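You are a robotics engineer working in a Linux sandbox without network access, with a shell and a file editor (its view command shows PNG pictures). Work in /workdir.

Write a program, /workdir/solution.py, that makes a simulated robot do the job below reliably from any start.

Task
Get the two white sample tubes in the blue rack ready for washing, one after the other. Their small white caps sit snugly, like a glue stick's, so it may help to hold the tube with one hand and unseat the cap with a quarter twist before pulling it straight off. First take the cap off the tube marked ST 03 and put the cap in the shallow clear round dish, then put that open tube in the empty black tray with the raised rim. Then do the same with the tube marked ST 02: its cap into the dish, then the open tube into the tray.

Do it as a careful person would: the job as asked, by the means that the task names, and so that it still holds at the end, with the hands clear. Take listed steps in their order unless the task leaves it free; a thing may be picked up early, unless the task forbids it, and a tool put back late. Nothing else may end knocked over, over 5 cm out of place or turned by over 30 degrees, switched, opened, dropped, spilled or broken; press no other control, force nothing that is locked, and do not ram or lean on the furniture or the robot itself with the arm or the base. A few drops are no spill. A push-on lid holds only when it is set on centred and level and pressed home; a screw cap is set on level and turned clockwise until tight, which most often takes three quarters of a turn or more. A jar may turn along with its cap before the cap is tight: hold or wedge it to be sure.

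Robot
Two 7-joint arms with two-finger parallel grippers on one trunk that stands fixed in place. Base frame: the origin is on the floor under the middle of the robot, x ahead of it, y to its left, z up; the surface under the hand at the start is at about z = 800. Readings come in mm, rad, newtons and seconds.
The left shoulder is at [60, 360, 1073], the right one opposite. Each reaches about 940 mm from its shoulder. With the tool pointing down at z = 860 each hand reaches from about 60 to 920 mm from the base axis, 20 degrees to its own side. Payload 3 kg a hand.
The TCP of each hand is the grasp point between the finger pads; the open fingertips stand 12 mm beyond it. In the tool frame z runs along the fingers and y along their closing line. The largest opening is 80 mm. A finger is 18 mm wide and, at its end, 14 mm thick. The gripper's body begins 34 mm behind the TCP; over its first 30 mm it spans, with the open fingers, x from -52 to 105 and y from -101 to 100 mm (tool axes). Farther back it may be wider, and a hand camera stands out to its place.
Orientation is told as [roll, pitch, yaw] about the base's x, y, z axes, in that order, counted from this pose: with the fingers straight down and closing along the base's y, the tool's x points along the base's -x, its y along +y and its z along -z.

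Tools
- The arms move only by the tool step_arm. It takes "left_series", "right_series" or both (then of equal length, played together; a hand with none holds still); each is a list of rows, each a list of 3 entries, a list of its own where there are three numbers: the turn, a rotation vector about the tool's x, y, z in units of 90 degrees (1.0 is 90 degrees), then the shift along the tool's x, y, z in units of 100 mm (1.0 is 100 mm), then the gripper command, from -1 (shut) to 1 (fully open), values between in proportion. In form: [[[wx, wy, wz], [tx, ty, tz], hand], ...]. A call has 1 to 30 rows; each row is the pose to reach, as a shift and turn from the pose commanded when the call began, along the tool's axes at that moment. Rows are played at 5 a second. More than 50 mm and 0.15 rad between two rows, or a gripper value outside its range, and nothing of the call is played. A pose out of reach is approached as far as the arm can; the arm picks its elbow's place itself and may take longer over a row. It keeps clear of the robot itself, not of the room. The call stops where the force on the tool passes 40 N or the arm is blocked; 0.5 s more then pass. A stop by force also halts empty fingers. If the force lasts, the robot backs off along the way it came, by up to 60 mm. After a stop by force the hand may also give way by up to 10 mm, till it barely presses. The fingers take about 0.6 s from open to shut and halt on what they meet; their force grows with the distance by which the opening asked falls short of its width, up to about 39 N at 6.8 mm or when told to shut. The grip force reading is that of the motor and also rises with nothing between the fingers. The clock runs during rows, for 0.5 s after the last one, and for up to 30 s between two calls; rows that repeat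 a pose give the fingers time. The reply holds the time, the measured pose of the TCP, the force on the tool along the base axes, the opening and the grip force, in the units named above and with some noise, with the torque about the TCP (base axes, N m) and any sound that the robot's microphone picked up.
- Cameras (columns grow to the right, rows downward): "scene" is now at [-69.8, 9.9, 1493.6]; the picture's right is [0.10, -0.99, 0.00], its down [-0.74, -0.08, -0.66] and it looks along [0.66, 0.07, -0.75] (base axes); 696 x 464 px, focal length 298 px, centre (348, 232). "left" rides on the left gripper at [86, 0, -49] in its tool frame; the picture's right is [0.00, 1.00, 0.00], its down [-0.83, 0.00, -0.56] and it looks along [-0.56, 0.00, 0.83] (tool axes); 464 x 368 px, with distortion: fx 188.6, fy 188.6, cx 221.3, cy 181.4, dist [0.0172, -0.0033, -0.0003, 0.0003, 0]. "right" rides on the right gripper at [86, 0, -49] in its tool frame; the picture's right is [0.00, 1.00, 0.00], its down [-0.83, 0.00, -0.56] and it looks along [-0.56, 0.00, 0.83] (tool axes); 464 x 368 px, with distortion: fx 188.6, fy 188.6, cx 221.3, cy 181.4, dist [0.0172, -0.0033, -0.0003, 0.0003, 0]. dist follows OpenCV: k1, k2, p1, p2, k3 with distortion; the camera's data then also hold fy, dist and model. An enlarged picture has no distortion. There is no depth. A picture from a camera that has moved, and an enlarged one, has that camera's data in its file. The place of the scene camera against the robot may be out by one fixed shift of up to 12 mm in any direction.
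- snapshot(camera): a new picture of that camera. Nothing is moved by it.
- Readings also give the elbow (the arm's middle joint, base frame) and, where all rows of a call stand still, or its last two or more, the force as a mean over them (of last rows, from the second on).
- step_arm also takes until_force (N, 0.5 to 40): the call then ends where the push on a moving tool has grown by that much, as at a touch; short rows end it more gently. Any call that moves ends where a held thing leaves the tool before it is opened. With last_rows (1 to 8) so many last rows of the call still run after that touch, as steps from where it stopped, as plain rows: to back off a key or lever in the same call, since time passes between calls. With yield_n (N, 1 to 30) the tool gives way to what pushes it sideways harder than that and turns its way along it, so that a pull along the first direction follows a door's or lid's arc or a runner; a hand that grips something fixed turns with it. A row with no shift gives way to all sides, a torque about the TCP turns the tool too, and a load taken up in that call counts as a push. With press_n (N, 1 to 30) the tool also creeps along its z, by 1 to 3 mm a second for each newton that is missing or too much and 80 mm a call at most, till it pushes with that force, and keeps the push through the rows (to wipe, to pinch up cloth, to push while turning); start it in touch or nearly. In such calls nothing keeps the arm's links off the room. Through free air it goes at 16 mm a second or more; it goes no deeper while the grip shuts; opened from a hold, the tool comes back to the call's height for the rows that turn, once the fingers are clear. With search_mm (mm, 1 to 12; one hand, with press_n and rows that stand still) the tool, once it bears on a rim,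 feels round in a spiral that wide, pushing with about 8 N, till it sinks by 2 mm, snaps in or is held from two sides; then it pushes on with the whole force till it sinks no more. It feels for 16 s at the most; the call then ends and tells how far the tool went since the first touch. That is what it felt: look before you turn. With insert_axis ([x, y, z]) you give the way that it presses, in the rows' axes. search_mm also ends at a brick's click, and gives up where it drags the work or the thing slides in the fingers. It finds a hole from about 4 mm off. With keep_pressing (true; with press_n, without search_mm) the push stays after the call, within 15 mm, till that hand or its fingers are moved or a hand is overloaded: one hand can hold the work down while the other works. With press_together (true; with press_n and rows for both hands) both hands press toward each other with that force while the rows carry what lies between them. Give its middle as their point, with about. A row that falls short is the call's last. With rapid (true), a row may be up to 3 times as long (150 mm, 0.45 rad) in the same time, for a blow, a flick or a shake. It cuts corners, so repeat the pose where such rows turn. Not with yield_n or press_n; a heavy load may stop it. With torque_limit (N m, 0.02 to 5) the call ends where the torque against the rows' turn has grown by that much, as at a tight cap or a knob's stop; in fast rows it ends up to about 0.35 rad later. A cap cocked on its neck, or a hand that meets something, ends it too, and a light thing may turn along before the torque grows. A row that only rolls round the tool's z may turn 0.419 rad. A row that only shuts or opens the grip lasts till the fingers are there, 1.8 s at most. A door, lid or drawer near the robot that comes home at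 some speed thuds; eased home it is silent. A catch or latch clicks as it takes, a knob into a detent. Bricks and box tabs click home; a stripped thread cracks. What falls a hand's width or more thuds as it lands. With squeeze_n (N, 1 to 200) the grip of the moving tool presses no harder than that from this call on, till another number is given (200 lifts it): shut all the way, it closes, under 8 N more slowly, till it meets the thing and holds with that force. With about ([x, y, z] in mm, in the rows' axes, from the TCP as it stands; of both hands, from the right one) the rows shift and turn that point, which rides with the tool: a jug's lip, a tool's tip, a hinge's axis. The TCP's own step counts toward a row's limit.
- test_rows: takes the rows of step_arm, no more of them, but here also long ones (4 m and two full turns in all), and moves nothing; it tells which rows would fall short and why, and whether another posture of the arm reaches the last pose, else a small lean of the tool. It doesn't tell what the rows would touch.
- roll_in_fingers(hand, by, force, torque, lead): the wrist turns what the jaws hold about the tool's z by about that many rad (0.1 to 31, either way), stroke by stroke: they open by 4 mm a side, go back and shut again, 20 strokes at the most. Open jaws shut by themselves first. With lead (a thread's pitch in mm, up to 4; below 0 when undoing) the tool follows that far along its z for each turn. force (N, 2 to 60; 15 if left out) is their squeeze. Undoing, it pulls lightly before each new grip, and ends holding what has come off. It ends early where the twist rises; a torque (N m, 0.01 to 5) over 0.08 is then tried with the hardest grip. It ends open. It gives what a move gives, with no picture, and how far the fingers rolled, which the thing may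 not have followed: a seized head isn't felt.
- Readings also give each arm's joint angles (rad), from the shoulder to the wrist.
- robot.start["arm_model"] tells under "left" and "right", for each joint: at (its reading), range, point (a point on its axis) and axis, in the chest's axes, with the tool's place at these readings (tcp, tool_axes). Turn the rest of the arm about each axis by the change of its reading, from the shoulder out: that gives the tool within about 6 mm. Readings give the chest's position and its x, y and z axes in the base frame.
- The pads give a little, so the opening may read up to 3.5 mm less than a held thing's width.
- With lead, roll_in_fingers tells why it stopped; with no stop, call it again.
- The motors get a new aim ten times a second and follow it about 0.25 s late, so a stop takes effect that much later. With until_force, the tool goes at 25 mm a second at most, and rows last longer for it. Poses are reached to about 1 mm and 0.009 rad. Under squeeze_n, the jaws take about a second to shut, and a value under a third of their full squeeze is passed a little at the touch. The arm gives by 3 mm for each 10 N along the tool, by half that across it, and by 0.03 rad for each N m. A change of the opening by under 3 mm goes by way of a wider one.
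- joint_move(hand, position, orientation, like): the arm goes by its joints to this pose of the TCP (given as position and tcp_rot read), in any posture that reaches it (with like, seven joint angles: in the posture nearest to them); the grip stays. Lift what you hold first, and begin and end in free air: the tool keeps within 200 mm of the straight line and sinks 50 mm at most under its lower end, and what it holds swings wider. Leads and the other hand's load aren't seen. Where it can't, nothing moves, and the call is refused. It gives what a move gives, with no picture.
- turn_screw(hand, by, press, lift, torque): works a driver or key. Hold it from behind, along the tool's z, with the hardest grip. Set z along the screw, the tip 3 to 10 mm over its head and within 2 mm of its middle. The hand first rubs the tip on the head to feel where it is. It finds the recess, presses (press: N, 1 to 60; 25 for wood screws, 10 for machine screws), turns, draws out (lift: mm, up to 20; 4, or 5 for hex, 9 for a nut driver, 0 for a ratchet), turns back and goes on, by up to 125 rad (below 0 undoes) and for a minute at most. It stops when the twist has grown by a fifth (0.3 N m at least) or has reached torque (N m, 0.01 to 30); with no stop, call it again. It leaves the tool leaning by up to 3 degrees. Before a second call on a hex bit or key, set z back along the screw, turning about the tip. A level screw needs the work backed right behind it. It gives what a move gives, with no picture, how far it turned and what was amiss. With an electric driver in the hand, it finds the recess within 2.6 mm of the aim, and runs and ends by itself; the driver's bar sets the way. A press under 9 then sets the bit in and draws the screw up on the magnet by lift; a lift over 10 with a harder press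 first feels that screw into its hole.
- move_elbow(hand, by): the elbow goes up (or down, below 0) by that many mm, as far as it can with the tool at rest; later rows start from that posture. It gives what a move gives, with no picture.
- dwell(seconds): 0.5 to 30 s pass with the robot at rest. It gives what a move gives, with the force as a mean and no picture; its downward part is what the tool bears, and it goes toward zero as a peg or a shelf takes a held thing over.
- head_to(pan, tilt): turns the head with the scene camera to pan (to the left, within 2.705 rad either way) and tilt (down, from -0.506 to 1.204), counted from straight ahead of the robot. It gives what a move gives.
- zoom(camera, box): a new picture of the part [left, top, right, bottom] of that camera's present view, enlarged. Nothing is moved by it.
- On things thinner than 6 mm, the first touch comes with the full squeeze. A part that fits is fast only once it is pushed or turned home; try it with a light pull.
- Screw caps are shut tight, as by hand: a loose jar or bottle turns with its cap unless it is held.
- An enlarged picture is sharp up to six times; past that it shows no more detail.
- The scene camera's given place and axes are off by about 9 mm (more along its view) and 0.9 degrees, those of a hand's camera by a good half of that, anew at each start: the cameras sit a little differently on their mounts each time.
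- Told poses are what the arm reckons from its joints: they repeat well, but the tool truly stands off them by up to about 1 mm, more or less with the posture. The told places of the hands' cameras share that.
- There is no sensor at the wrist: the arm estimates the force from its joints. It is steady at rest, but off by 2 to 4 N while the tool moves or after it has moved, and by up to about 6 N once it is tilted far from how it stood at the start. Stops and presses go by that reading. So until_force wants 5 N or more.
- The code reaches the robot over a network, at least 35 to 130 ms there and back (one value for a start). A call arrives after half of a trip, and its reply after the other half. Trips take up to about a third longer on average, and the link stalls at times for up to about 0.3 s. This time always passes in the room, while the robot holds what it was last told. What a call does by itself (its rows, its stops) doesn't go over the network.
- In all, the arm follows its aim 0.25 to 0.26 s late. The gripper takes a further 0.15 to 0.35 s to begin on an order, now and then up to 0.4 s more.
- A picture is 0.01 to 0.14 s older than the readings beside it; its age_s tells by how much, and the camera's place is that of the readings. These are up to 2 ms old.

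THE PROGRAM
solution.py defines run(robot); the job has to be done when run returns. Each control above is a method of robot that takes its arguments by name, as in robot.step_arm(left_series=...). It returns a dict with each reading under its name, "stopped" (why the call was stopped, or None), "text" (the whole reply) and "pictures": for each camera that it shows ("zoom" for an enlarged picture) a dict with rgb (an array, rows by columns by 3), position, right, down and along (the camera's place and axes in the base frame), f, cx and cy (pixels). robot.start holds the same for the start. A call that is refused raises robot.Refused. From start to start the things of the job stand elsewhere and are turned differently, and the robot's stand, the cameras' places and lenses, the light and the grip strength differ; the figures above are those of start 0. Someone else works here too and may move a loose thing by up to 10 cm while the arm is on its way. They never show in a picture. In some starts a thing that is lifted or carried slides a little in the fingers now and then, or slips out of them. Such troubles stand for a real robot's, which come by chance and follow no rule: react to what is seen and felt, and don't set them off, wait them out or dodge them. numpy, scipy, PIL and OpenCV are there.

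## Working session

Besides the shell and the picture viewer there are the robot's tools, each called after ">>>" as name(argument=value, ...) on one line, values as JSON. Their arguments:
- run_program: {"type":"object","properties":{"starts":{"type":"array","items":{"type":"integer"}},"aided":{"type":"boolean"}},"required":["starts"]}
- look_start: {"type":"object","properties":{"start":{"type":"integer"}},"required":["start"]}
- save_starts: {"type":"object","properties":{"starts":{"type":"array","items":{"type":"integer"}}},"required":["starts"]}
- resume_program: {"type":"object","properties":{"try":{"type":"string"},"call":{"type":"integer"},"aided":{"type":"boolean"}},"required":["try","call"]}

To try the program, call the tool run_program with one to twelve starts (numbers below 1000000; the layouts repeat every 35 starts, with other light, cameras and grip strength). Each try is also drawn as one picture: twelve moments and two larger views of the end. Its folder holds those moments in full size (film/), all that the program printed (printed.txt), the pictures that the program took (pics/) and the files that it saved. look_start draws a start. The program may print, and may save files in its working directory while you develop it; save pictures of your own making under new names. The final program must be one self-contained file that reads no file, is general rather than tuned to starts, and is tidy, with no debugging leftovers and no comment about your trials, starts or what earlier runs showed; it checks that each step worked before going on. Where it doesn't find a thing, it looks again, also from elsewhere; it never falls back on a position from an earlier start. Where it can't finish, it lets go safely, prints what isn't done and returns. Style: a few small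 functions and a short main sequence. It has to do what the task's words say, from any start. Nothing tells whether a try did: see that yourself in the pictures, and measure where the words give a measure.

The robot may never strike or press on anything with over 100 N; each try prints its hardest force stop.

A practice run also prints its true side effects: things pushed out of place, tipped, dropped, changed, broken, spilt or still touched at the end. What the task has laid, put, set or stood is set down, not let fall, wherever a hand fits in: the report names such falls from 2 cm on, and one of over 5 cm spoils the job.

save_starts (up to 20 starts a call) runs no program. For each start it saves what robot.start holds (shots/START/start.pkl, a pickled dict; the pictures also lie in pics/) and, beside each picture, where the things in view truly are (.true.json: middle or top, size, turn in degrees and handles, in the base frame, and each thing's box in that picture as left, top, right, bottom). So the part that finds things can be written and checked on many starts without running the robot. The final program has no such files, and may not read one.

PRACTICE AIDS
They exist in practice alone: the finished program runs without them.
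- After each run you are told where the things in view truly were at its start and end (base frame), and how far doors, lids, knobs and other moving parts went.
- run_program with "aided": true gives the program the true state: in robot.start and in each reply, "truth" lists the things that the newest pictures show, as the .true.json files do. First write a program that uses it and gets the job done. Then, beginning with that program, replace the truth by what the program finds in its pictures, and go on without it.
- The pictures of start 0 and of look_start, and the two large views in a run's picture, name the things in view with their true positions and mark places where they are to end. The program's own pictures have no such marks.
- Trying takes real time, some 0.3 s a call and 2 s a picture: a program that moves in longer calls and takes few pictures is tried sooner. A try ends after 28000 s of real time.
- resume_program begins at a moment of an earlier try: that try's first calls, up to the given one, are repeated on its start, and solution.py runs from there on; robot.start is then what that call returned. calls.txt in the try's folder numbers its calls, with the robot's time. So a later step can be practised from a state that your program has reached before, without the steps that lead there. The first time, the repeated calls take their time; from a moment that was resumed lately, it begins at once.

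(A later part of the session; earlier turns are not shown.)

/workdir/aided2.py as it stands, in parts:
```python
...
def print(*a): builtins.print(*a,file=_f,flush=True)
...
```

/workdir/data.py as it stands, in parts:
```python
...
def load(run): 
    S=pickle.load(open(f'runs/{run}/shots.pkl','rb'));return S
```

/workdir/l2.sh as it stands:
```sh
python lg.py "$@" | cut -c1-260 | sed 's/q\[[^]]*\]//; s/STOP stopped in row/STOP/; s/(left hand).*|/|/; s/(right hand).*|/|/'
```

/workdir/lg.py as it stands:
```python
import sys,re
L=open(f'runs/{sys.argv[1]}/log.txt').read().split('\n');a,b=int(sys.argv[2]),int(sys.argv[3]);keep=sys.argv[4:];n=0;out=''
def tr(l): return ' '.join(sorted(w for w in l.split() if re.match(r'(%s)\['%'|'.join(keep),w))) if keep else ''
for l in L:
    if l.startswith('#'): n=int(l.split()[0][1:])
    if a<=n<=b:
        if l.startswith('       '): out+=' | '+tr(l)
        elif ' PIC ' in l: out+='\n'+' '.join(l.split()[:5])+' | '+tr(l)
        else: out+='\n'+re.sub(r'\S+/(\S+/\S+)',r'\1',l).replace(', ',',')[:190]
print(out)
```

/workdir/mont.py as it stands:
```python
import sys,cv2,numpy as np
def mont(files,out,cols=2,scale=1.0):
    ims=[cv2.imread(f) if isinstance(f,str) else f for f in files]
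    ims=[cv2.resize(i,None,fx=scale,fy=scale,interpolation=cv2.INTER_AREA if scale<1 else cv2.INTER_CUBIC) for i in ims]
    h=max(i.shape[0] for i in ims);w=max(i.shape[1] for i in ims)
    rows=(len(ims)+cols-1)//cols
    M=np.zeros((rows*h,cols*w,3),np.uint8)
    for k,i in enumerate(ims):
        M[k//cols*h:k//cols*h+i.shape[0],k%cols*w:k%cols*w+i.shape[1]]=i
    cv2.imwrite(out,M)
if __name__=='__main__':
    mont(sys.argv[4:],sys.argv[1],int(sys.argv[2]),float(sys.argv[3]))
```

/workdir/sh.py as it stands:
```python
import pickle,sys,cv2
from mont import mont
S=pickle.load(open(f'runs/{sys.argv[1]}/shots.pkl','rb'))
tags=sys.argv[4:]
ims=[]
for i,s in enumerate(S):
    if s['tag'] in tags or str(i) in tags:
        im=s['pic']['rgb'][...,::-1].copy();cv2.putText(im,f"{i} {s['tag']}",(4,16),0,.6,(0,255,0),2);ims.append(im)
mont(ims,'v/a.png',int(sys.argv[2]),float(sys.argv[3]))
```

>>> run_program(starts=[106,111,112,113,114,115,116,117,118,119,120,121], aided=true)

```text
start 106: the program ran to its end; ended at 387 s after 294 calls; force stops 0; side effects: none; picture: runs/043_start106/film.png
truly, at the start (base frame, mm): sample tube middle [734.0, -164.0, 903.0], turned -105.0 degrees; petri dish middle [629.0, -284.0, 807.0], turned 113.0 degrees; black tube tray top [509.0, 359.0, 802.0], turned -111.0 degrees; sample tube middle [734.0, -98.0, 903.0], turned -80.0 degrees; tube cap middle [734.0, -164.0, 995.0], turned -105.0 degrees; tube cap middle [734.0, -98.0, 995.0], turned -80.0 degrees; black tube tray middle [509.0, 359.0, 812.0], turned -111.0 degrees
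truly, at the end (base frame, mm): sample tube middle [524.0, 391.0, 817.0], turned 70.0 degrees; petri dish middle [630.0, -283.0, 807.0], turned 113.0 degrees; black tube tray top [509.0, 359.0, 802.0], turned -111.0 degrees; sample tube middle [497.0, 331.0, 817.0], turned -113.0 degrees; black tube tray middle [509.0, 359.0, 812.0], turned -111.0 degrees; tube cap middle [619.0, -279.0, 812.0], turned -135.0 degrees
truly, parts that move: tester power switch turns from 0 (shut) to 18 (open) degrees: -0 at the start, -0 to -0 on the way, -0 at the end; green test button slides from 0 (shut) to 4 (open) mm: -0 at the start, -0 to -0 on the way, -0 at the end; tester lid turns from 0 (shut) to 100 (open) degrees: -0 at the start, -0 to -0 on the way, -0 at the end; vent valve turns from 0 (shut) to 90 (open) degrees: 0 at the start, 0 to 0 on the way, 0 at the end

start 111: the program ran to its end; ended at 273 s after 222 calls; force stops 0; side effects: none; picture: runs/043_start111/film.png
truly, at the start (base frame, mm): sample tube middle [684.0, -164.0, 903.0], turned -105.0 degrees; petri dish middle [698.0, -279.0, 807.0], turned 154.0 degrees; black tube tray top [528.0, 46.0, 802.0], turned -178.0 degrees; sample tube middle [684.0, -98.0, 903.0], turned -80.0 degrees; tube cap middle [684.0, -164.0, 995.0], turned -105.0 degrees; tube cap middle [684.0, -98.0, 995.0], turned -80.0 degrees; crust crumb middle [655.0, 259.0, 804.0], turned -71.0 degrees; crust crumb middle [669.0, 287.0, 804.0], turned -37.0 degrees; crust crumb middle [734.0, 298.0, 804.0], turned 28.0 degrees; black tube tray middle [528.0, 46.0, 812.0], turned -178.0 degrees; crust crumb middle [704.0, 371.0, 804.0], turned 0.0 degrees; blue tube rack middle [680.0, -65.0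, 819.0], turned -90.0 degrees; crust crumb middle [707.0, 415.0, 804.0], turned -38.0 degrees; flat pebble middle [879.0, 340.0, 808.0], turned -107.0 degrees
truly, at the end (base frame, mm): sample tube middle [486.0, 45.0, 817.0], turned 2.0 degrees; petri dish middle [698.0, -279.0, 807.0], turned 154.0 degrees; black tube tray top [528.0, 46.0, 802.0], turned -178.0 degrees; sample tube middle [561.0, 41.0, 817.0], turned 1.0 degrees
truly, parts that move: tester power switch turns from 0 (shut) to 18 (open) degrees: -0 at the start, -0 to -0 on the way, -0 at the end; green test button slides from 0 (shut) to 4 (open) mm: -0 at the start, -0 to -0 on the way, -0 at the end; tester lid turns from 0 (shut) to 100 (open) degrees: -0 at the start, -0 to -0 on the way, -0 at the end; vent valve turns from 0 (shut) to 90 (open) degrees: 0 at the start, 0 to 0 on the way, 0 at the end

start 112: the program ran to its end; ended at 272 s after 223 calls; force stops 0; side effects: none; picture: runs/043_start112/film.png
truly, at the start (base frame, mm): sample tube middle [684.0, -164.0, 903.0], turned -105.0 degrees; petri dish middle [458.0, -186.0, 807.0], turned 21.0 degrees; black tube tray top [485.0, 113.0, 802.0], turned 0.0 degrees; sample tube middle [684.0, -98.0, 903.0], turned -80.0 degrees; tube cap middle [684.0, -164.0, 995.0], turned -105.0 degrees; tube cap middle [684.0, -98.0, 995.0], turned -80.0 degrees; black tube tray middle [485.0, 113.0, 812.0], turned 0.0 degrees; tester power switch middle [886.0, -303.0, 891.0], turned to -0.0 degrees (shut 0.0, open 18.0); grey rock core middle [695.0, -501.0, 809.0], turned -90.0 degrees; green test button middle [888.0, -460.0, 890.0], slid to -0.0 (shut 0.0, open 4.0)
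truly, at the end (base frame, mm): sample tube middle [452.0, 111.0, 817.0], turned 2.0 degrees; petri dish middle [458.0, -186.0, 807.0], turned 21.0 degrees; black tube tray top [485.0, 113.0, 802.0], turned 0.0 degrees; sample tube middle [520.0, 99.0, 817.0], turned -4.0 degrees; crust crumb middle [669.0, 287.0, 804.0], turned -37.0 degrees; crust crumb middle [655.0, 259.0, 804.0], turned -71.0 degrees
truly, parts that move: tester power switch turns from 0 (shut) to 18 (open) degrees: -0 at the start, -0 to -0 on the way, -0 at the end; green test button slides from 0 (shut) to 4 (open) mm: -0 at the start, -0 to -0 on the way, -0 at the end; tester lid turns from 0 (shut) to 100 (open) degrees: -0 at the start, -0 to -0 on the way, -0 at the end

start 113: the program ran to its end; ended at 280 s after 223 calls; force stops 0; side effects: none; picture: runs/043_start113/film.png
truly, at the start (base frame, mm): sample tube middle [684.0, -164.0, 903.0], turned -105.0 degrees; petri dish middle [508.0, -202.0, 807.0], turned 52.0 degrees; black tube tray top [480.0, 293.0, 802.0], turned -153.0 degrees; sample tube middle [684.0, -98.0, 903.0], turned -80.0 degrees; tube cap middle [684.0, -164.0, 995.0], turned -105.0 degrees; tube cap middle [684.0, -98.0, 995.0], turned -80.0 degrees; black tube tray middle [480.0, 293.0, 812.0], turned -153.0 degrees; crust crumb middle [734.0, 298.0, 804.0], turned 28.0 degrees
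truly, at the end (base frame, mm): sample tube middle [459.0, 276.0, 817.0], turned 27.0 degrees; petri dish middle [508.0, -202.0, 807.0], turned 52.0 degrees; black tube tray top [480.0, 293.0, 802.0], turned -153.0 degrees; sample tube middle [515.0, 308.0, 817.0], turned 25.0 degrees; black tube tray middle [480.0, 293.0, 812.0], turned -153.0 degrees; crust crumb middle [669.0, 287.0, 804.0], turned -37.0 degrees; crust crumb middle [655.0, 259.0, 804.0], turned -71.0 degrees; crust crumb middle [704.0, 371.0, 804.0], turned 0.0 degrees; crust crumb middle [707.0, 415.0, 804.0], turned -38.0 degrees
truly, parts that move: tester power switch turns from 0 (shut) to 18 (open) degrees: -0 at the start, -0 to -0 on the way, -0 at the end; green test button slides from 0 (shut) to 4 (open) mm: -0 at the start, -0 to -0 on the way, -0 at the end; tester lid turns from 0 (shut) to 100 (open) degrees: -0 at the start, -0 to -0 on the way, -0 at the end; vent valve turns from 0 (shut) to 90 (open) degrees: 0 at the start, 0 to 0 on the way, 0 at the end

start 114: the program ran to its end; ended at 267 s after 224 calls; force stops 0; side effects: none; picture: runs/043_start114/film.png
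truly, at the start (base frame, mm): sample tube middle [634.0, -164.0, 903.0], turned -105.0 degrees; petri dish middle [599.0, -325.0, 807.0], turned 36.0 degrees; black tube tray top [418.0, 160.0, 802.0], turned -94.0 degrees; sample tube middle [634.0, -98.0, 903.0], turned -80.0 degrees; tube cap middle [634.0, -164.0, 995.0], turned -105.0 degrees; tube cap middle [634.0, -98.0, 995.0], turned -80.0 degrees; crust crumb middle [605.0, 259.0, 804.0], turned -71.0 degrees; crust crumb middle [619.0, 287.0, 804.0], turned -37.0 degrees; crust crumb middle [684.0, 298.0, 804.0], turned 28.0 degrees; blue tube rack middle [630.0, -65.0, 819.0], turned -90.0 degrees; black tube tray middle [418.0, 160.0, 812.0], turned -94.0 degrees; tester power switch middle [836.0, -303.0, 891.0], turned to -0.0 degrees (shut 0.0, open 18.0); crust crumb middle [654.0, 371.0, 804.0], turned 0.0 degrees
truly, at the end (base frame, mm): sample tube middle [420.0, 199.0, 817.0], turned -92.0 degrees; petri dish middle [600.0, -324.0, 807.0], turned 37.0 degrees; black tube tray top [418.0, 160.0, 802.0], turned -94.0 degrees; sample tube middle [416.0, 128.0, 817.0], turned -95.0 degrees; tube cap middle [591.0, -326.0, 813.0], turned -134.0 degrees; tube cap middle [615.0, -326.0, 813.0], turned -94.0 degrees; crust crumb middle [684.0, 298.0, 804.0], turned 28.0 degrees; black tube tray middle [418.0, 160.0, 812.0], turned -94.0 degrees
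truly, parts that move: tester power switch turns from 0 (shut) to 18 (open) degrees: -0 at the start, -0 to -0 on the way, -0 at the end; green test button slides from 0 (shut) to 4 (open) mm: -0 at the start, -0 to -0 on the way, -0 at the end; tester lid turns from 0 (shut) to 100 (open) degrees: -0 at the start, -0 to -0 on the way, -0 at the end; vent valve turns from 0 (shut) to 90 (open) degrees: 0 at the start, 0 to 0 on the way, 0 at the end

start 115: the program ran to its end; ended at 268 s after 222 calls; force stops 0; side effects: none; picture: runs/043_start115/film.png
truly, at the start (base frame, mm): sample tube middle [684.0, -164.0, 903.0], turned -105.0 degrees; petri dish middle [532.0, -330.0, 807.0], turned -17.0 degrees; black tube tray top [479.0, 39.0, 802.0], turned -32.0 degrees; sample tube middle [684.0, -98.0, 903.0], turned -80.0 degrees; tube cap middle [684.0, -98.0, 995.0], turned -80.0 degrees; tube cap middle [684.0, -164.0, 995.0], turned -105.0 degrees; black tube tray middle [479.0, 39.0, 812.0], turned -32.0 degrees; blue tube rack middle [680.0, -65.0, 819.0], turned -90.0 degrees; crust crumb middle [734.0, 298.0, 804.0], turned 28.0 degrees
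truly, at the end (base frame, mm): sample tube middle [450.0, 53.0, 817.0], turned -29.0 degrees; petri dish middle [533.0, -331.0, 807.0], turned -17.0 degrees; black tube tray top [479.0, 39.0, 802.0], turned -32.0 degrees; sample tube middle [508.0, 23.0, 817.0], turned -32.0 degrees; tube cap middle [523.0, -327.0, 812.0], turned -134.0 degrees; tube cap middle [548.0, -329.0, 812.0], turned -90.0 degrees
truly, parts that move: tester power switch turns from 0 (shut) to 18 (open) degrees: -0 at the start, -0 to -0 on the way, -0 at the end; green test button slides from 0 (shut) to 4 (open) mm: -0 at the start, -0 to -0 on the way, -0 at the end; tester lid turns from 0 (shut) to 100 (open) degrees: -0 at the start, -0 to -0 on the way, -0 at the end; vent valve turns from 0 (shut) to 90 (open) degrees: 0 at the start, 0 to 0 on the way, 0 at the end

start 116: the program ran to its end; ended at 264 s after 222 calls; force stops 0; side effects: none; picture: runs/043_start116/film.png
truly, at the start (base frame, mm): sample tube middle [634.0, -164.0, 903.0], turned -105.0 degrees; petri dish middle [383.0, -350.0, 807.0], turned 143.0 degrees; black tube tray top [430.0, 315.0, 802.0], turned 88.0 degrees; sample tube middle [634.0, -98.0, 903.0], turned -80.0 degrees; tube cap middle [634.0, -164.0, 995.0], turned -105.0 degrees; tube cap middle [634.0, -98.0, 995.0], turned -80.0 degrees; tester power switch middle [836.0, -303.0, 891.0], turned to -0.0 degrees (shut 0.0, open 18.0); black tube tray middle [430.0, 315.0, 812.0], turned 88.0 degrees; green test button middle [838.0, -460.0, 890.0], slid to -0.0 (shut 0.0, open 4.0); grey rock core middle [645.0, -501.0, 809.0], turned -90.0 degrees; crust crumb middle [684.0, 298.0, 804.0], turned 28.0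 degrees; vent valve middle [838.0, -530.0, 902.0], turned to 0.0 degrees (shut 0.0, open 90.0); brown rock core middle [645.0, -541.0, 809.0], turned -90.0 degrees; white core tray middle [645.0, -540.0, 806.0], turned -90.0 degrees; tester lid middle [950.0, -420.0, 945.0], turned to -0.0 degrees (shut 0.0, open 100.0)
truly, at the end (base frame, mm): sample tube middle [433.0, 347.0, 817.0], turned -92.0 degrees; petri dish middle [384.0, -348.0, 807.0], turned 144.0 degrees; black tube tray top [430.0, 315.0, 802.0], turned 88.0 degrees; sample tube middle [429.0, 280.0, 817.0], turned -93.0 degrees; black tube tray middle [430.0, 315.0, 812.0], turned 88.0 degrees; tube cap middle [401.0, -345.0, 812.0], turned -89.0 degrees; tube cap middle [372.0, -344.0, 812.0], turned -130.0 degrees
truly, parts that move: tester power switch turns from 0 (shut) to 18 (open) degrees: -0 at the start, -0 to -0 on the way, -0 at the end; green test button slides from 0 (shut) to 4 (open) mm: -0 at the start, -0 to -0 on the way, -0 at the end; vent valve turns from 0 (shut) to 90 (open) degrees: 0 at the start, 0 to 0 on the way, 0 at the end; tester lid turns from 0 (shut) to 100 (open) degrees: -0 at the start, -0 to -0 on the way, -0 at the end

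start 117: the program ran to its end; ended at 498 s after 375 calls; force stops 0; side effects: none; picture: runs/043_start117/film.png
truly, at the start (base frame, mm): sample tube middle [634.0, -164.0, 903.0], turned -105.0 degrees; petri dish middle [507.0, -497.0, 807.0], turned -37.0 degrees; black tube tray top [418.0, 238.0, 802.0], turned 97.0 degrees; sample tube middle [634.0, -98.0, 903.0], turned -80.0 degrees; tube cap middle [634.0, -164.0, 995.0], turned -105.0 degrees; tube cap middle [634.0, -98.0, 995.0], turned -80.0 degrees; crust crumb middle [605.0, 259.0, 804.0], turned -71.0 degrees; crust crumb middle [619.0, 287.0, 804.0], turned -37.0 degrees; crust crumb middle [684.0, 298.0, 804.0], turned 28.0 degrees; black tube tray middle [418.0, 238.0, 812.0], turned 97.0 degrees; crust crumb middle [654.0, 371.0, 804.0], turned 0.0 degrees; crust crumb middle [657.0, 415.0, 804.0], turned -38.0 degrees; blue tube rack middle [630.0, -65.0, 819.0], turned -90.0 degrees; tester power switch middle [836.0, -303.0, 891.0], turned to -0.0 degrees (shut 0.0, open 18.0); flat pebble middle [829.0, 339.0, 808.0], turned -107.0 degrees
truly, at the end (base frame, mm): sample tube middle [413.0, 268.0, 817.0], turned -81.0 degrees; petri dish middle [507.0, -497.0, 807.0], turned -37.0 degrees; black tube tray top [418.0, 238.0, 802.0], turned 97.0 degrees; sample tube middle [558.0, -213.0, 814.0], turned 37.0 degrees; black tube tray middle [418.0, 238.0, 812.0], turned 97.0 degrees; tube cap middle [496.0, -494.0, 812.0], turned -135.0 degrees; tube cap middle [524.0, -492.0, 812.0], turned -91.0 degrees
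truly, parts that move: tester power switch turns from 0 (shut) to 18 (open) degrees: -0 at the start, -0 to -0 on the way, -0 at the end; green test button slides from 0 (shut) to 4 (open) mm: -0 at the start, -0 to -0 on the way, -0 at the end; tester lid turns from 0 (shut) to 100 (open) degrees: -0 at the start, -0 to -0 on the way, -0 at the end; vent valve turns from 0 (shut) to 90 (open) degrees: 0 at the start, 0 to 0 on the way, 0 at the end; bench scale tare button slides from 0 (shut) to 2 (open) mm: -0 at the start, -0 to -0 on the way, -0 at the end
Stopped: the left hand does not reach its place. Not done: put ST 02 in the tray

start 118: the program ran to its end; ended at 341 s after 270 calls; force stops 0; side effects: none; picture: runs/043_start118/film.png
truly, at the start (base frame, mm): sample tube middle [684.0, -114.0, 903.0], turned -105.0 degrees; petri dish middle [512.0, -37.0, 807.0], turned -63.0 degrees; black tube tray top [472.0, 215.0, 802.0], turned 53.0 degrees; sample tube middle [684.0, -48.0, 903.0], turned -80.0 degrees; tube cap middle [684.0, -114.0, 995.0], turned -105.0 degrees; tube cap middle [684.0, -48.0, 995.0], turned -80.0 degrees; black tube tray middle [472.0, 215.0, 812.0], turned 53.0 degrees
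truly, at the end (base frame, mm): sample tube middle [490.0, 242.0, 817.0], turned 54.0 degrees; petri dish middle [513.0, -38.0, 807.0], turned -64.0 degrees; black tube tray top [472.0, 215.0, 802.0], turned 53.0 degrees; sample tube middle [452.0, 190.0, 817.0], turned 50.0 degrees; black tube tray middle [472.0, 215.0, 812.0], turned 53.0 degrees; crust crumb middle [655.0, 309.0, 804.0], turned -71.0 degrees; crust crumb middle [669.0, 337.0, 804.0], turned -37.0 degrees; crust crumb middle [704.0, 421.0, 804.0], turned 0.0 degrees
truly, parts that move: tester power switch turns from 0 (shut) to 18 (open) degrees: -0 at the start, -0 to -0 on the way, -0 at the end; green test button slides from 0 (shut) to 4 (open) mm: -0 at the start, -0 to -0 on the way, -0 at the end; tester lid turns from 0 (shut) to 100 (open) degrees: -0 at the start, -0 to -0 on the way, -0 at the end

start 119: the program ran to its end; ended at 335 s after 258 calls; force stops 1, the hardest at 40 N; side effects: none; picture: runs/043_start119/film.png
truly, at the start (base frame, mm): sample tube middle [634.0, -114.0, 903.0], turned -105.0 degrees; petri dish middle [696.0, -238.0, 807.0], turned -161.0 degrees; black tube tray top [423.0, 411.0, 802.0], turned 99.0 degrees; sample tube middle [634.0, -48.0, 903.0], turned -80.0 degrees; tube cap middle [634.0, -114.0, 995.0], turned -105.0 degrees; tube cap middle [634.0, -48.0, 995.0], turned -80.0 degrees; black tube tray middle [423.0, 411.0, 812.0], turned 99.0 degrees; tester power switch middle [836.0, -253.0, 891.0], turned to -0.0 degrees (shut 0.0, open 18.0); crust crumb middle [619.0, 337.0, 804.0], turned -37.0 degrees
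truly, at the end (base frame, mm): sample tube middle [425.0, 451.0, 817.0], turned -79.0 degrees; petri dish middle [697.0, -240.0, 807.0], turned -162.0 degrees; black tube tray top [423.0, 411.0, 802.0], turned 99.0 degrees; sample tube middle [437.0, 380.0, 817.0], turned -83.0 degrees; black tube tray middle [423.0, 411.0, 812.0], turned 99.0 degrees; grey rock core middle [645.0, -451.0, 809.0], turned -90.0 degrees
truly, parts that move: tester power switch turns from 0 (shut) to 18 (open) degrees: -0 at the start, -0 to -0 on the way, -0 at the end; green test button slides from 0 (shut) to 4 (open) mm: -0 at the start, -0 to -0 on the way, -0 at the end; tester lid turns from 0 (shut) to 100 (open) degrees: -0 at the start, -0 to -0 on the way, -0 at the end; vent valve turns from 0 (shut) to 90 (open) degrees: 0 at the start, 0 to 0 on the way, 0 at the end

start 120: the program ran to its end; ended at 280 s after 223 calls; force stops 0; side effects: none; picture: runs/043_start120/film.png
truly, at the start (base frame, mm): sample tube middle [734.0, -164.0, 903.0], turned -105.0 degrees; petri dish middle [583.0, -291.0, 807.0], turned 21.0 degrees; black tube tray top [510.0, 249.0, 802.0], turned 40.0 degrees; sample tube middle [734.0, -98.0, 903.0], turned -80.0 degrees; tube cap middle [734.0, -164.0, 995.0], turned -105.0 degrees; tube cap middle [734.0, -98.0, 995.0], turned -80.0 degrees; black tube tray middle [510.0, 249.0, 812.0], turned 40.0 degrees; crust crumb middle [719.0, 287.0, 804.0], turned -37.0 degrees
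truly, at the end (base frame, mm): sample tube middle [539.0, 267.0, 817.0], turned 39.0 degrees; petri dish middle [583.0, -291.0, 807.0], turned 21.0 degrees; black tube tray top [510.0, 249.0, 802.0], turned 40.0 degrees; sample tube middle [483.0, 229.0, 817.0], turned 38.0 degrees; black tube tray middle [510.0, 249.0, 812.0], turned 40.0 degrees; tube cap middle [573.0, -287.0, 812.0], turned -135.0 degrees; tube cap middle [597.0, -294.0, 812.0], turned -89.0 degrees
truly, parts that move: tester power switch turns from 0 (shut) to 18 (open) degrees: -0 at the start, -0 to -0 on the way, -0 at the end; green test button slides from 0 (shut) to 4 (open) mm: -0 at the start, -0 to -0 on the way, -0 at the end; tester lid turns from 0 (shut) to 100 (open) degrees: -0 at the start, -0 to -0 on the way, -0 at the end; vent valve turns from 0 (shut) to 90 (open) degrees: 0 at the start, 0 to 0 on the way, 0 at the end

start 121: the program ran to its end; ended at 270 s after 224 calls; force stops 0; side effects: none; picture: runs/043_start121/film.png
truly, at the start (base frame, mm): sample tube middle [684.0, -164.0, 903.0], turned -105.0 degrees; petri dish middle [729.0, -335.0, 807.0], turned -176.0 degrees; black tube tray top [459.0, 148.0, 802.0], turned 79.0 degrees; sample tube middle [684.0, -98.0, 903.0], turned -80.0 degrees; tube cap middle [684.0, -164.0, 995.0], turned -105.0 degrees; tube cap middle [684.0, -98.0, 995.0], turned -80.0 degrees; tester power switch middle [886.0, -303.0, 891.0], turned to -0.0 degrees (shut 0.0, open 18.0); grey rock core middle [695.0, -501.0, 809.0], turned -90.0 degrees; black tube tray middle [459.0, 148.0, 812.0], turned 79.0 degrees; green test button middle [888.0, -460.0, 890.0], slid to -0.0 (shut 0.0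, open 4.0); crust crumb middle [669.0, 287.0, 804.0], turned -37.0 degrees; blue tube rack middle [680.0, -65.0, 819.0], turned -90.0 degrees; brown rock core middle [695.0, -541.0, 809.0], turned -90.0 degrees; white core tray middle [695.0, -540.0, 806.0], turned -90.0 degrees; crust crumb middle [734.0, 298.0, 804.0], turned 28.0 degrees; vent valve middle [888.0, -530.0, 902.0], turned to 0.0 degrees (shut 0.0, open 90.0)
truly, at the end (base frame, mm): sample tube middle [470.0, 188.0, 817.0], turned -97.0 degrees; petri dish middle [732.0, -335.0, 807.0], turned -173.0 degrees; black tube tray top [459.0, 148.0, 802.0], turned 79.0 degrees; sample tube middle [455.0, 115.0, 817.0], turned -102.0 degrees
truly, parts that move: tester power switch turns from 0 (shut) to 18 (open) degrees: -0 at the start, -0 to -0 on the way, -0 at the end; green test button slides from 0 (shut) to 4 (open) mm: -0 at the start, -0 to -0 on the way, -0 at the end; vent valve turns from 0 (shut) to 90 (open) degrees: 0 at the start, 0 to 0 on the way, 0 at the end; tester lid turns from 0 (shut) to 100 (open) degrees: -0 at the start, -0 to -0 on the way, -0 at the end
```

```bash
cd /workdir && python sm.py 043
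```

```text
== 043_start106 g 40.4  tubes [-35, 3]z817 [30, -1]z817 caps r12z812t0 r16z812t0 moved rack5 dish1 tray0  
      #212 250.1 left over_tray/swing_over/jump joint_move [569.0, 255.7, 1065.8] F [1.0, 0.0, 2.3] w 0.0 30.3  STOP stopped (left hand): the held thing left the tool; the comm
      #212 TROUBLE stopped (left hand): the held thing left the tool; the commanded pose is now the measured one
      #246 305.4 left take_tube/pick_up_tube/rise  [603.4, 26.1, 1002.0] F [-1.0, -0.6, 1.3] w 0.0 28.5  STOP  7 (left hand): the held thing left the tool; the commanded pose i
      #246 TROUBLE stopped in row 7 (left hand): the held thing left the tool; the commanded pose is now the measured one
      #290 379.6 left put_tube/lay_tube/lower  [488.8, 333.3, 816.6] F [-0.4, 0.7, 2.3] w 17.0 41.5  STOP  10 (left hand): the force on the tool changed by as much as was asked
== 043_start111 g 30.1  tubes [42, 0]z817 [-33, 6]z817 caps r16z813t0 r9z813t0 moved rack2 dish0 tray0  
== 043_start112 g 35.6  tubes [-33, -2]z817 [35, -14]z817 caps r14z812t0 r13z812t0 moved rack5 dish0 tray0  
== 043_start113 g 30.3  tubes [26, 6]z817 [-38, 3]z817 caps r12z812t0 r12z812t0 moved rack6 dish0 tray0  
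== 043_start114 g 37.4  tubes [-39, -1]z817 [32, 0]z817 caps r9z813t0 r15z813t0 moved rack5 dish1 tray0  
== 043_start115 g 29.6  tubes [-32, -3]z817 [33, 2]z817 caps r11z812t0 r15z812t0 moved rack3 dish1 tray0  
== 043_start116 g 24.3  tubes [32, -2]z817 [-35, 0]z817 caps r17z812t0 r13z812t0 moved rack4 dish2 tray0  
== 043_start117 g 39.0  tubes [30, 1]z817 [-465, -84]z814 caps r11z812t0 r18z812t0 moved rack6 dish0 tray0  Stopped: the left hand does not reach its place. Not done: put ST 02 in the tray
      #128 139.4 left put_tube/lay_tube/over_tray  [445.4, 195.2, 1065.0] F [0.8, 0.1, 0.6] w 0.0 27.4  STOP  8 (left hand): the held thing left the tool; the commanded pose is
      #128 TROUBLE stopped in row 8 (left hand): the held thing left the tool; the commanded pose is now the measured one
      #160 191.5 left take_tube/pick_up_tube/lower  [586.9, 150.5, 826.6] F [0.3, 0.9, -0.3] w 40.3 0.4  STOP  10 (left hand): the force on the tool changed by as much as was a
      #246 307.5 left put_tube/take_tube/leave_rack  [507.7, -100.9, 1059.8] F [-0.1, 0.9, 0.0] w 0.0 28.8   heard:thud
      #247 308.5 left put_tube/take_tube/leave_rack  [499.0, -86.2, 1060.0] F [-0.4, 1.0, -1.7] w 0.0 28.8  STOP  3 (left hand): the held thing left the tool; the commanded pos
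      #247 TROUBLE stopped in row 3 (left hand): the held thing left the tool; the commanded pose is now the measured one
      #270 TROUBLE refused joint_move it found no way there; nothing moved [567.8161711300121, -237.14391216975778, 1060.0]
      #273 TROUBLE the left hand does not reach its place
      #294 TROUBLE refused joint_move it found no way there; nothing moved [568.3068558318772, -237.14742059194836, 1060.0]
      #297 TROUBLE the left hand does not reach its place
      #318 TROUBLE refused joint_move it found no way there; nothing moved [568.3068558318772, -236.64742059194836, 1060.0]
      #321 TROUBLE the left hand does not reach its place
      #342 TROUBLE refused joint_move it found no way there; nothing moved [568.4237323619228, -237.10309402911685, 1060.0]
      #345 TROUBLE the left hand does not reach its place
      #366 TROUBLE refused joint_move it found no way there; nothing moved [568.4397591308947, -237.1911622204837, 1060.0]
      #369 TROUBLE the left hand does not reach its place
== 043_start118 g 32.9  tubes [32, 2]z817 [-32, 1]z817 caps r14z812t0 r16z812t0 moved rack3 dish1 tray0  
      #220 266.2 left put_tube/lay_tube/lower  [412.5, 221.4, 815.8] F [0.3, -0.4, 3.2] w 15.6 33.2  STOP  10 (left hand): the force on the tool changed by as much as was asked
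      #223 TROUBLE the tube is not seen lying in the tray
== 043_start119 g 29.1  tubes [39, -8]z817 [-33, -9]z817 caps r10z813t0 r16z813t0 moved rack10 dish2 tray0  
      #164 198.4 right uncap/twist_off  [636.4, -50.5, 1014.1] F [0.9, -0.2, -8.8] w 22.4 28.9  STOP  3 (right hand): the force on the tool passed its limit at 40 N (the readin
      #164 TROUBLE stopped in row 3 (right hand): the force on the tool passed its limit at 40 N (the readings are from after the stop); the commanded pose is no
== 043_start120 g 31.7  tubes [34, -5]z817 [-34, 2]z817 caps r11z812t0 r14z812t0 moved rack2 dish0 tray0  
      #133 153.9 left put_tube/lay_tube/lower  [500.0, 310.8, 816.4] F [1.6, -2.6, 2.4] w 16.0 32.7  STOP  10 (left hand): the force on the tool changed by as much as was asked
== 043_start121 g 32.2  tubes [41, -3]z817 [-33, -2]z817 caps r12z813t0 r14z813t0 moved rack6 dish3 tray0  
```

```bash
cd /workdir && sh l2.sh 043_start118 206 224 tube tray | grep "FIT\|PIC\|lower\|TROUBLE\|grasp\|take_tube" | sed 's/tube\[490,242,817\]\/54\/94//' | cut -c1-170; sh l2.sh 043_start119 160 168 tube cap | sed 's/tube\[42[^ ]*//' | cut -c1-190;  sh l2.sh 043_start119 186 200 tube cap | grep "twist_off\|grasp" | sed 's/tube\[42[^ ]*//' | cut -c1-190; python sh.py 043_start118 4 .8 54 55 56 57
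```

```text
#207 243.4 left take_tube/grip_tube  [680.2,-48.3,912.9] F [0.2,-0.7,4.3] w 50.1 0.0   | tray[472,215,812]/53/0  tube[685,-48,903]/-73/0
#208 244.8 left grasp/fingers  [680.1,-48.4,912.9] F [0.5,-1.2,4.7] w 17.1 32.9   | tray[472,215,812]/53/0  tube[685,-49,903]/-71/0
#209 247.3 left put_tube/take_tube  [680.5,-48.2,1060.5] F [0.6,-1.2,1.5] w 15.9 33.0   | tray[472,215,812]/53/0  tube[683,-49,990]/-68/0
#210 249.1 left take_tube/leave_rack  [555.8,-47.5,1060.2] F [1.6,-0.8,3.7] w 15.9 33.1   | tray[472,215,812]/53/0  tube[559,-48,990]/-68/0
#211 250.7 left take_tube/leave_rack  [510.3,42.0,1060.9] F [1.4,-1.4,3.1] w 15.6 33.2   | tray[472,215,812]/53/0 tube[477,42,994]/-71/29 
#214 PIC 54 left lay_tube/over_tray/look_past_tube | tray[472,215,812]/53/0  tube[636,314,1078]/52/90
   FIT fit_tray [471.25,218.75,2.48] 0.36
#217 PIC 55 left lay_tube/over_tray/look_past_tube | tray[472,215,812]/53/0  tube[518,181,916]/53/89
   FIT fit_tray [470.0,216.25,2.48] 0.3
   FIT fit_tray [470.62,217.5,2.48] 0.31
   FIT fit_held [-48.5,0.0,2.75] 0.02
#219 263.4 left lay_tube/lower  [412.2,220.8,841.5] F [0.3,0.4,1.2] w 15.6 33.4   | tray[472,215,812]/53/0 tube[479,169,841]/51/92 
#220 266.2 left lay_tube/lower  [412.5,221.4,815.8] F [0.3,-0.4,3.2] w 15.6 33.2  STOP 10 | tray[472,215,812]/53/0 tube[478,170,826]/49/99 tube[490,242,817]/54
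#223 PIC 56 left put_tube | tray[472,215,812]/53/0 tube[479,170,826]/49/99 
   FIT fit_tray [471.25,214.38,2.48] 0.47
   FIT fit_lying [478.82,169.01,2.48] 0.12
TROUBLE the tube is not seen lying in the tray

#160 191.6 right uncap/twist_off  [636.5,-48.9,988.0] F [0.2,-0.1,4.0] w 22.7 28.9   | cap[635,-48,995]/16/2 cap[690,-230,813]/-158/0  tube[638,-49,904]/-71/2
#161 194.2 right uncap/twist_off  [636.0,-49.4,998.2] F [1.3,-2.2,-20.3] w 22.4 28.9   | cap[635,-49,1005]/16/4 cap[690,-230,813]/-158/0  tube[640,-50,914]/-71/3
#162 195.4 right uncap/twist_off  [636.3,-49.6,1000.4] F [0.7,-2.1,-23.8] w 22.4 28.8   | cap[635,-49,1008]/17/4 cap[690,-230,813]/-158/0  tube[640,-50,916]/-71/4
#163 196.6 right uncap/twist_off  [636.3,-49.6,1003.7] F [0.8,-1.6,-24.9] w 22.4 29.0   | cap[635,-49,1011]/17/4 cap[690,-230,813]/-158/0  tube[641,-50,919]/-71/4
#164 198.4 right uncap/twist_off  [636.4,-50.5,1014.1] F [0.9,-0.2,-8.8] w 22.4 28.9  STOP 3 | cap[635,-50,1021]/17/4 cap[690,-230,813]/-158/0 
TROUBLE stopped in row 3 (right hand): the force on the tool passed its limit at 40 N (the readings are from after the stop); the commanded pose is now the measured one
#165 200.3 right uncap/fingers  [636.4,-50.1,1014.5] F [-1.9,-0.5,1.6] w 50.4 0.0   | cap[632,-49,1015]/16/5 cap[690,-230,813]/-158/0  tube[640,-50,924]/-71/5
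#166 201.1 left uncap/release_tube  [636.4,-49.4,906.1] F [-0.8,-2.1,0.7] w 19.1 29.3   | cap[632,-49,1014]/16/5 cap[690,-230,813]/-158/0  tube[640,-50,923]/-71/5
#167 202.8 left uncap/release_tube  [633.2,-49.0,891.6] F [0.2,-2.9,-0.5] w 19.1 29.1   | cap[631,-51,1000]/16/4 cap[690,-230,813]/-158/0  tube[637,-50,909]/-72/4
#168 204.2 left release_tube/fingers  [633.1,-49.2,891.5] F [-0.3,-2.8,0.5] w 50.2 0.0   | cap[645,-49,995]/16/0 cap[690,-230,813]/-158/0  tube[645,-49,904]/-72/0
#187 231.7 left grasp/fingers  [639.2,-50.2,892.6] F [0.6,-4.2,1.5] w 19.1 29.2   | cap[644,-52,995]/15/0 cap[690,-230,813]/-158/0  tube[644,-51,904]/-73/0
#188 232.8 right twist_off/fingers  [481.7,-400.5,1219.2] F [-0.2,1.2,1.9] w 50.4 0.1   | cap[644,-52,995]/15/0 cap[690,-230,813]/-158/0  tube[644,-51,904]/-73/0
#189 235.9 right uncap/twist_off  [641.5,-99.8,1131.4] F [-0.9,0.5,2.5] w 50.4 0.0   | cap[644,-52,995]/15/0 cap[690,-230,813]/-158/0  tube[644,-51,903]/-73/0
#190 237.1 right uncap/twist_off  [642.4,-49.8,1050.0] F [-0.6,1.7,2.2] w 50.4 0.0   | cap[644,-52,995]/15/0 cap[690,-230,813]/-158/0  tube[644,-51,904]/-73/0
#191 239.7 right uncap/twist_off  [643.4,-47.3,987.9] F [1.0,1.6,1.7] w 50.4 0.1   | cap[644,-52,995]/15/0 cap[690,-230,813]/-158/0  tube[644,-51,903]/-73/0
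#192 241.6 right grasp/fingers  [643.2,-48.4,988.4] F [-0.7,-1.1,5.7] w 22.4 29.2   | cap[643,-48,995]/15/1 cap[690,-230,813]/-158/0  tube[644,-50,904]/-73/1
#193 245.4 right uncap/twist_off  [642.0,-48.3,988.6] F [-1.7,-0.8,5.8] w 22.4 28.7   | cap[641,-49,995]/110/2 cap[690,-230,813]/-158/0  tube[644,-51,904]/-69/2
#194 248.0 right uncap/twist_off  [642.7,-49.3,999.0] F [-0.4,-1.3,-21.0] w 22.2 28.8   | cap[642,-50,1006]/109/3 cap[690,-230,813]/-158/0  tube[646,-52,914]/-70/3
#195 249.2 right uncap/twist_off  [642.1,-48.9,1000.4] F [-0.9,-4.2,-23.0] w 22.2 28.4   | cap[642,-49,1007]/109/3 cap[690,-230,813]/-158/0  tube[646,-52,916]/-70/3
#196 250.4 right uncap/twist_off  [642.2,-48.9,1003.1] F [-0.7,-2.4,-23.9] w 22.2 29.3   | cap[642,-49,1010]/109/3 cap[690,-230,813]/-158/0  tube[646,-52,918]/-70/3
#197 251.7 right uncap/twist_off  [644.6,-47.1,1023.8] F [0.8,1.6,6.1] w 22.2 29.0   heard:pop | cap[644,-47,1031]/110/4 cap[690,-230,813]/-158/0  tube[645,-51,912]/-71/1
#198 252.5 right twist_off/rise  [642.9,-48.4,1052.6] F [0.8,1.1,1.2] w 21.8 28.5   | cap[642,-49,1060]/113/6 cap[690,-230,813]/-158/0  tube[645,-51,910]/-71/1
```

View /workdir/v/a.png

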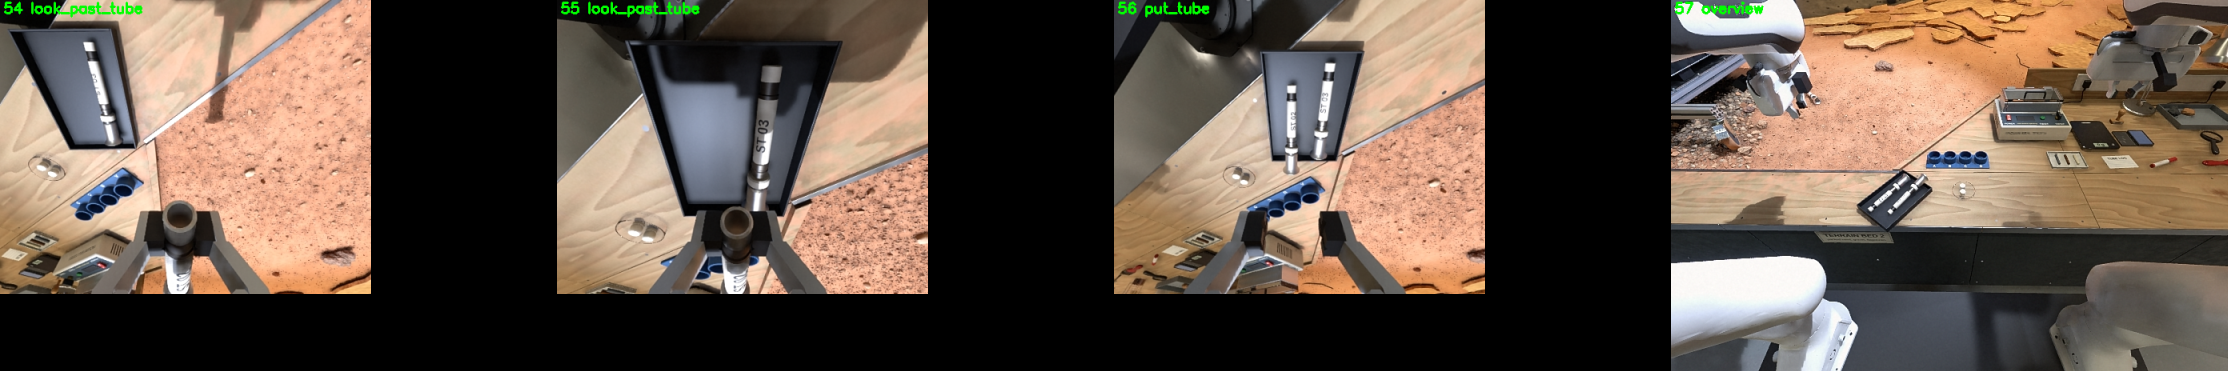

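```bash
cd /workdir && grep -h "FIT fit_held" runs/04[23]*/log.txt | sed 's/.*fit_held \[//; s/, 0.0,//; s/\]//' | awk '$1<-16||$3<0.55' | sort -n | tr '\n' '|'; echo; python - <<'E'
import glob,re
for f in sorted(glob.glob('runs/04[23]*/log.txt')):
    L=[l for l in open(f) if l.startswith('#')];o=''
    for i,l in enumerate(L):
        if 'twist_off/grasp/fingers' in l:
            j=i+2;s=''
            while 'uncap/twist_off ' in L[j]:
                v=re.findall(r'\[(.*?)\]',L[j]);s+=f" {float(v[0].split(',')[2])-988:.0f}:{float(v[1].split(',')[2]):.0f}"+('p' if 'pop' in L[j] else '');j+=1
            o+=s+' |'
    print(f.split('/')[1][9:],o)
E
```

```text
-56.0 -4.88 0.53|-54.75 -1.75 0.53|-48.5 2.75 0.02|-33.5 1.0 0.59|-22.0 -3.5 0.6|-20.25 -7.62 0.6|
105  11:-17 12:-19 13:-21 15:-23 18:-24 19:-27 22:-27 25:-26 45:2p | 12:-20 13:-21 15:-23 18:-25 31:1p |
106  13:-22 14:-25 16:-26 17:-28 19:-31 21:-35 37:0p | 13:-22 14:-25 16:-28 18:-29 30:0p |
107  10:-16 12:-19 13:-23 15:-24 16:-25 18:-28 37:1p | 10:-22 12:-25 13:-27 15:-29 33:-0p |
108  10:-20 12:-24 14:-26 15:-27 17:-29 35:-1p | 12:-24 14:-26 16:-28 28:-1p |
109  12:-23 14:-26 16:-29 18:-32 32:2p | 12:-25 15:-29 25:1p |
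110  10:-22 11:-22 13:-25 14:-30 16:-31 36:-3p | 11:-23 13:-24 14:-27 16:-28 37:2p |
86  12:-22 13:-24 15:-26 16:-28 30:2p | 9:-18 11:-21 12:-24 14:-26 16:-29 35:1p |
90  12:-23 14:-25 16:-29 18:-31 33:1p | 12:-26 14:-26 16:-31 30:1p |
91  13:-21 17:-19 19:-23 22:-23 24:-25 26:-28 28:-31 40:0p | 9:-18 11:-20 15:-20 17:-20 23:-27 24:-30 43:-0p |
92  12:-24 13:-26 15:-28 17:-30 41:1p | 12:-22 13:-24 16:-28 17:-30 31:1p |
93  10:-17 12:-21 14:-25 15:-26 17:-28 19:-29 36:-1p | 11:-24 14:-27 15:-28 17:-28 20:-31 33:0p |
94  13:-24 14:-27 15:-29 17:-31 19:-31 35:0p | 10:-24 12:-27 14:-30 16:-31 32:-4p |
106  10:-16 11:-19 12:-22 14:-25 16:-26 17:-29 37:-0p | 12:-23 13:-26 16:-29 16:-30 32:0p |
111  13:-24 15:-25 16:-27 19:-30 31:1p | 12:-24 14:-26 16:-29 20:-27 31:1p |
112  10:-20 12:-23 14:-25 15:-28 16:-30 34:-0p | 12:-23 14:-28 16:-29 28:0p |
113  12:-19 14:-21 15:-25 17:-27 19:-28 34:-2p | 12:-22 14:-26 16:-27 19:-29 34:-1p |
114  12:-22 14:-25 16:-28 35:3p | 15:-15 17:-18 19:-21 21:-24 22:-27 23:-29 39:-0p |
115  12:-22 14:-25 16:-28 17:-30 36:2p | 12:-24 14:-27 16:-29 26:0p |
116  11:-21 12:-22 14:-25 17:-26 18:-28 36:-0p | 11:-24 13:-27 16:-27 29:-3p |
117  10:-20 11:-22 12:-25 14:-27 16:-30 34:-0p | 11:-25 13:-29 15:-33 30:-3p |
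118  13:-24 15:-27 17:-26 19:-28 37:-1p | 9:-16 10:-20 12:-22 13:-23 15:-26 34:0p |
119  14:-11 15:-12 17:-15 18:-18 20:-19 22:-22 23:-25 41:2p | 10:-20 12:-24 16:-25 26:-9 | 11:-21 12:-23 15:-24 36:6p |
120  11:-21 13:-24 15:-26 17:-30 19:-31 34:0p | 12:-22 15:-25 16:-27 18:-29 32:-1p |
121  12:-20 14:-23 15:-25 16:-27 18:-30 34:-1p | 15:-16 17:-20 19:-23 21:-26 22:-28 34:-0p |
```

```bash
cd /workdir && python lg.py 043_start117 267 274 | cut -c1-220; python - <<'E'
import pickle
d=pickle.load(open('shots/0/start.pkl','rb'))
m=d['arm_model']['right'];print(m.keys() if isinstance(m,dict) else m)
for j in m['joints']: print(j)
print(m['tcp'])
E
```

```text
#267 335.8 right pick_up_tube/overview head_to [479.9,-400.1,1220.8] F [0.0,1.3,-0.3] w 31.0 0.1   | 
#268 PIC 69 scene take_tube/pick_up_tube/overview | 
#269 338.8 left swing_over/jump joint_move [570.2,-201.5,1059.8] F [0.1,3.0,-0.7] w 49.9 0.1 q[0.8,0.8,0.0,1.0,-0.0,1.4,-0.7]  | 
#270 PIC 70 left put_tube/take_tube/pick_up_tube | 
   FIT fit_lying [559.0,-213.75,5.07] 0.17
TROUBLE refused joint_move it found no way there; nothing moved [567.8161711300121,-237.14391216975778,1060.0]
#271 345.6 left swing_over/jump  [566.6,-235.7,1059.7] F [0.2,0.7,-0.6] w 49.9 0.0 q[0.8,1.0,0.2,0.5,-0.1,1.6,-3.5]  | 
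#272 346.4 left pick_up_tube/views_from_above  [566.9,-235.5,1059.8] F [0.0,0.0,-0.6] w 49.9 0.1 q[0.8,1.0,0.2,0.5,-0.1,1.6,-3.5]  left hand out of reach,approached as far as the arm can:row | 
#273 347.6 left pick_up_tube/views_from_above  [595.2,-210.9,1059.6] F [0.1,-0.2,0.8] w 49.9 0.0 q[0.8,1.0,0.1,0.5,-0.1,1.6,-3.5]  left hand out of reach,approached as far as the arm can:row | 
TROUBLE the left hand does not reach its place
#274 351.3 left park_left/jump joint_move [470.2,400.0,1179.5] F [-0.1,1.0,0.3] w 49.9 0.1 q[-0.1,-0.5,-0.0,2.3,-0.0,1.3,-1.6]  | 
dict_keys(['at', 'range', 'point', 'axis', 'slides', 'tcp', 'tool_axes'])Traceback (most recent call last):
  File "<stdin>", line 4, in <module>
KeyError: 'joints'
```

```bash
cd /workdir && python - <<'E'
import pickle,numpy as np
d=pickle.load(open('shots/0/start.pkl','rb'))
for a in('left','right'):
  m=d['arm_model'][a]
  print(np.round(m['range'],2).tolist())
P=np.array(m['point']);print(P.round(),m['tcp'],np.round(m['axis'],2).tolist())
E
```

```text
[[-2.86, 2.86], [-1.73, 1.73], [-2.86, 2.86], [0.1, 3.04], [-2.86, 2.86], [-0.58, 3.12], [-3.65, 2.08]]
[[-2.86, 2.86], [-1.73, 1.73], [-2.86, 2.86], [0.1, 3.04], [-2.86, 2.86], [-0.58, 3.12], [-3.65, 2.08]]
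[[  60. -360.    0.]
 [  60. -360.    0.]
 [  73. -359.  316.]
 [ 155. -347.  312.]
 [ 544. -292.  316.]
 [ 544. -292.  316.]
 [ 631. -279.  209.]] [630.8, -279.0, 109.1] [[0.0, 0.0, 1.0], [-0.1, 1.0, 0.0], [0.04, 0.0, 1.0], [-0.14, 0.99, 0.0], [0.97, 0.14, -0.2], [-0.14, 0.99, 0.0], [-0.0, -0.0, -1.0]]
```

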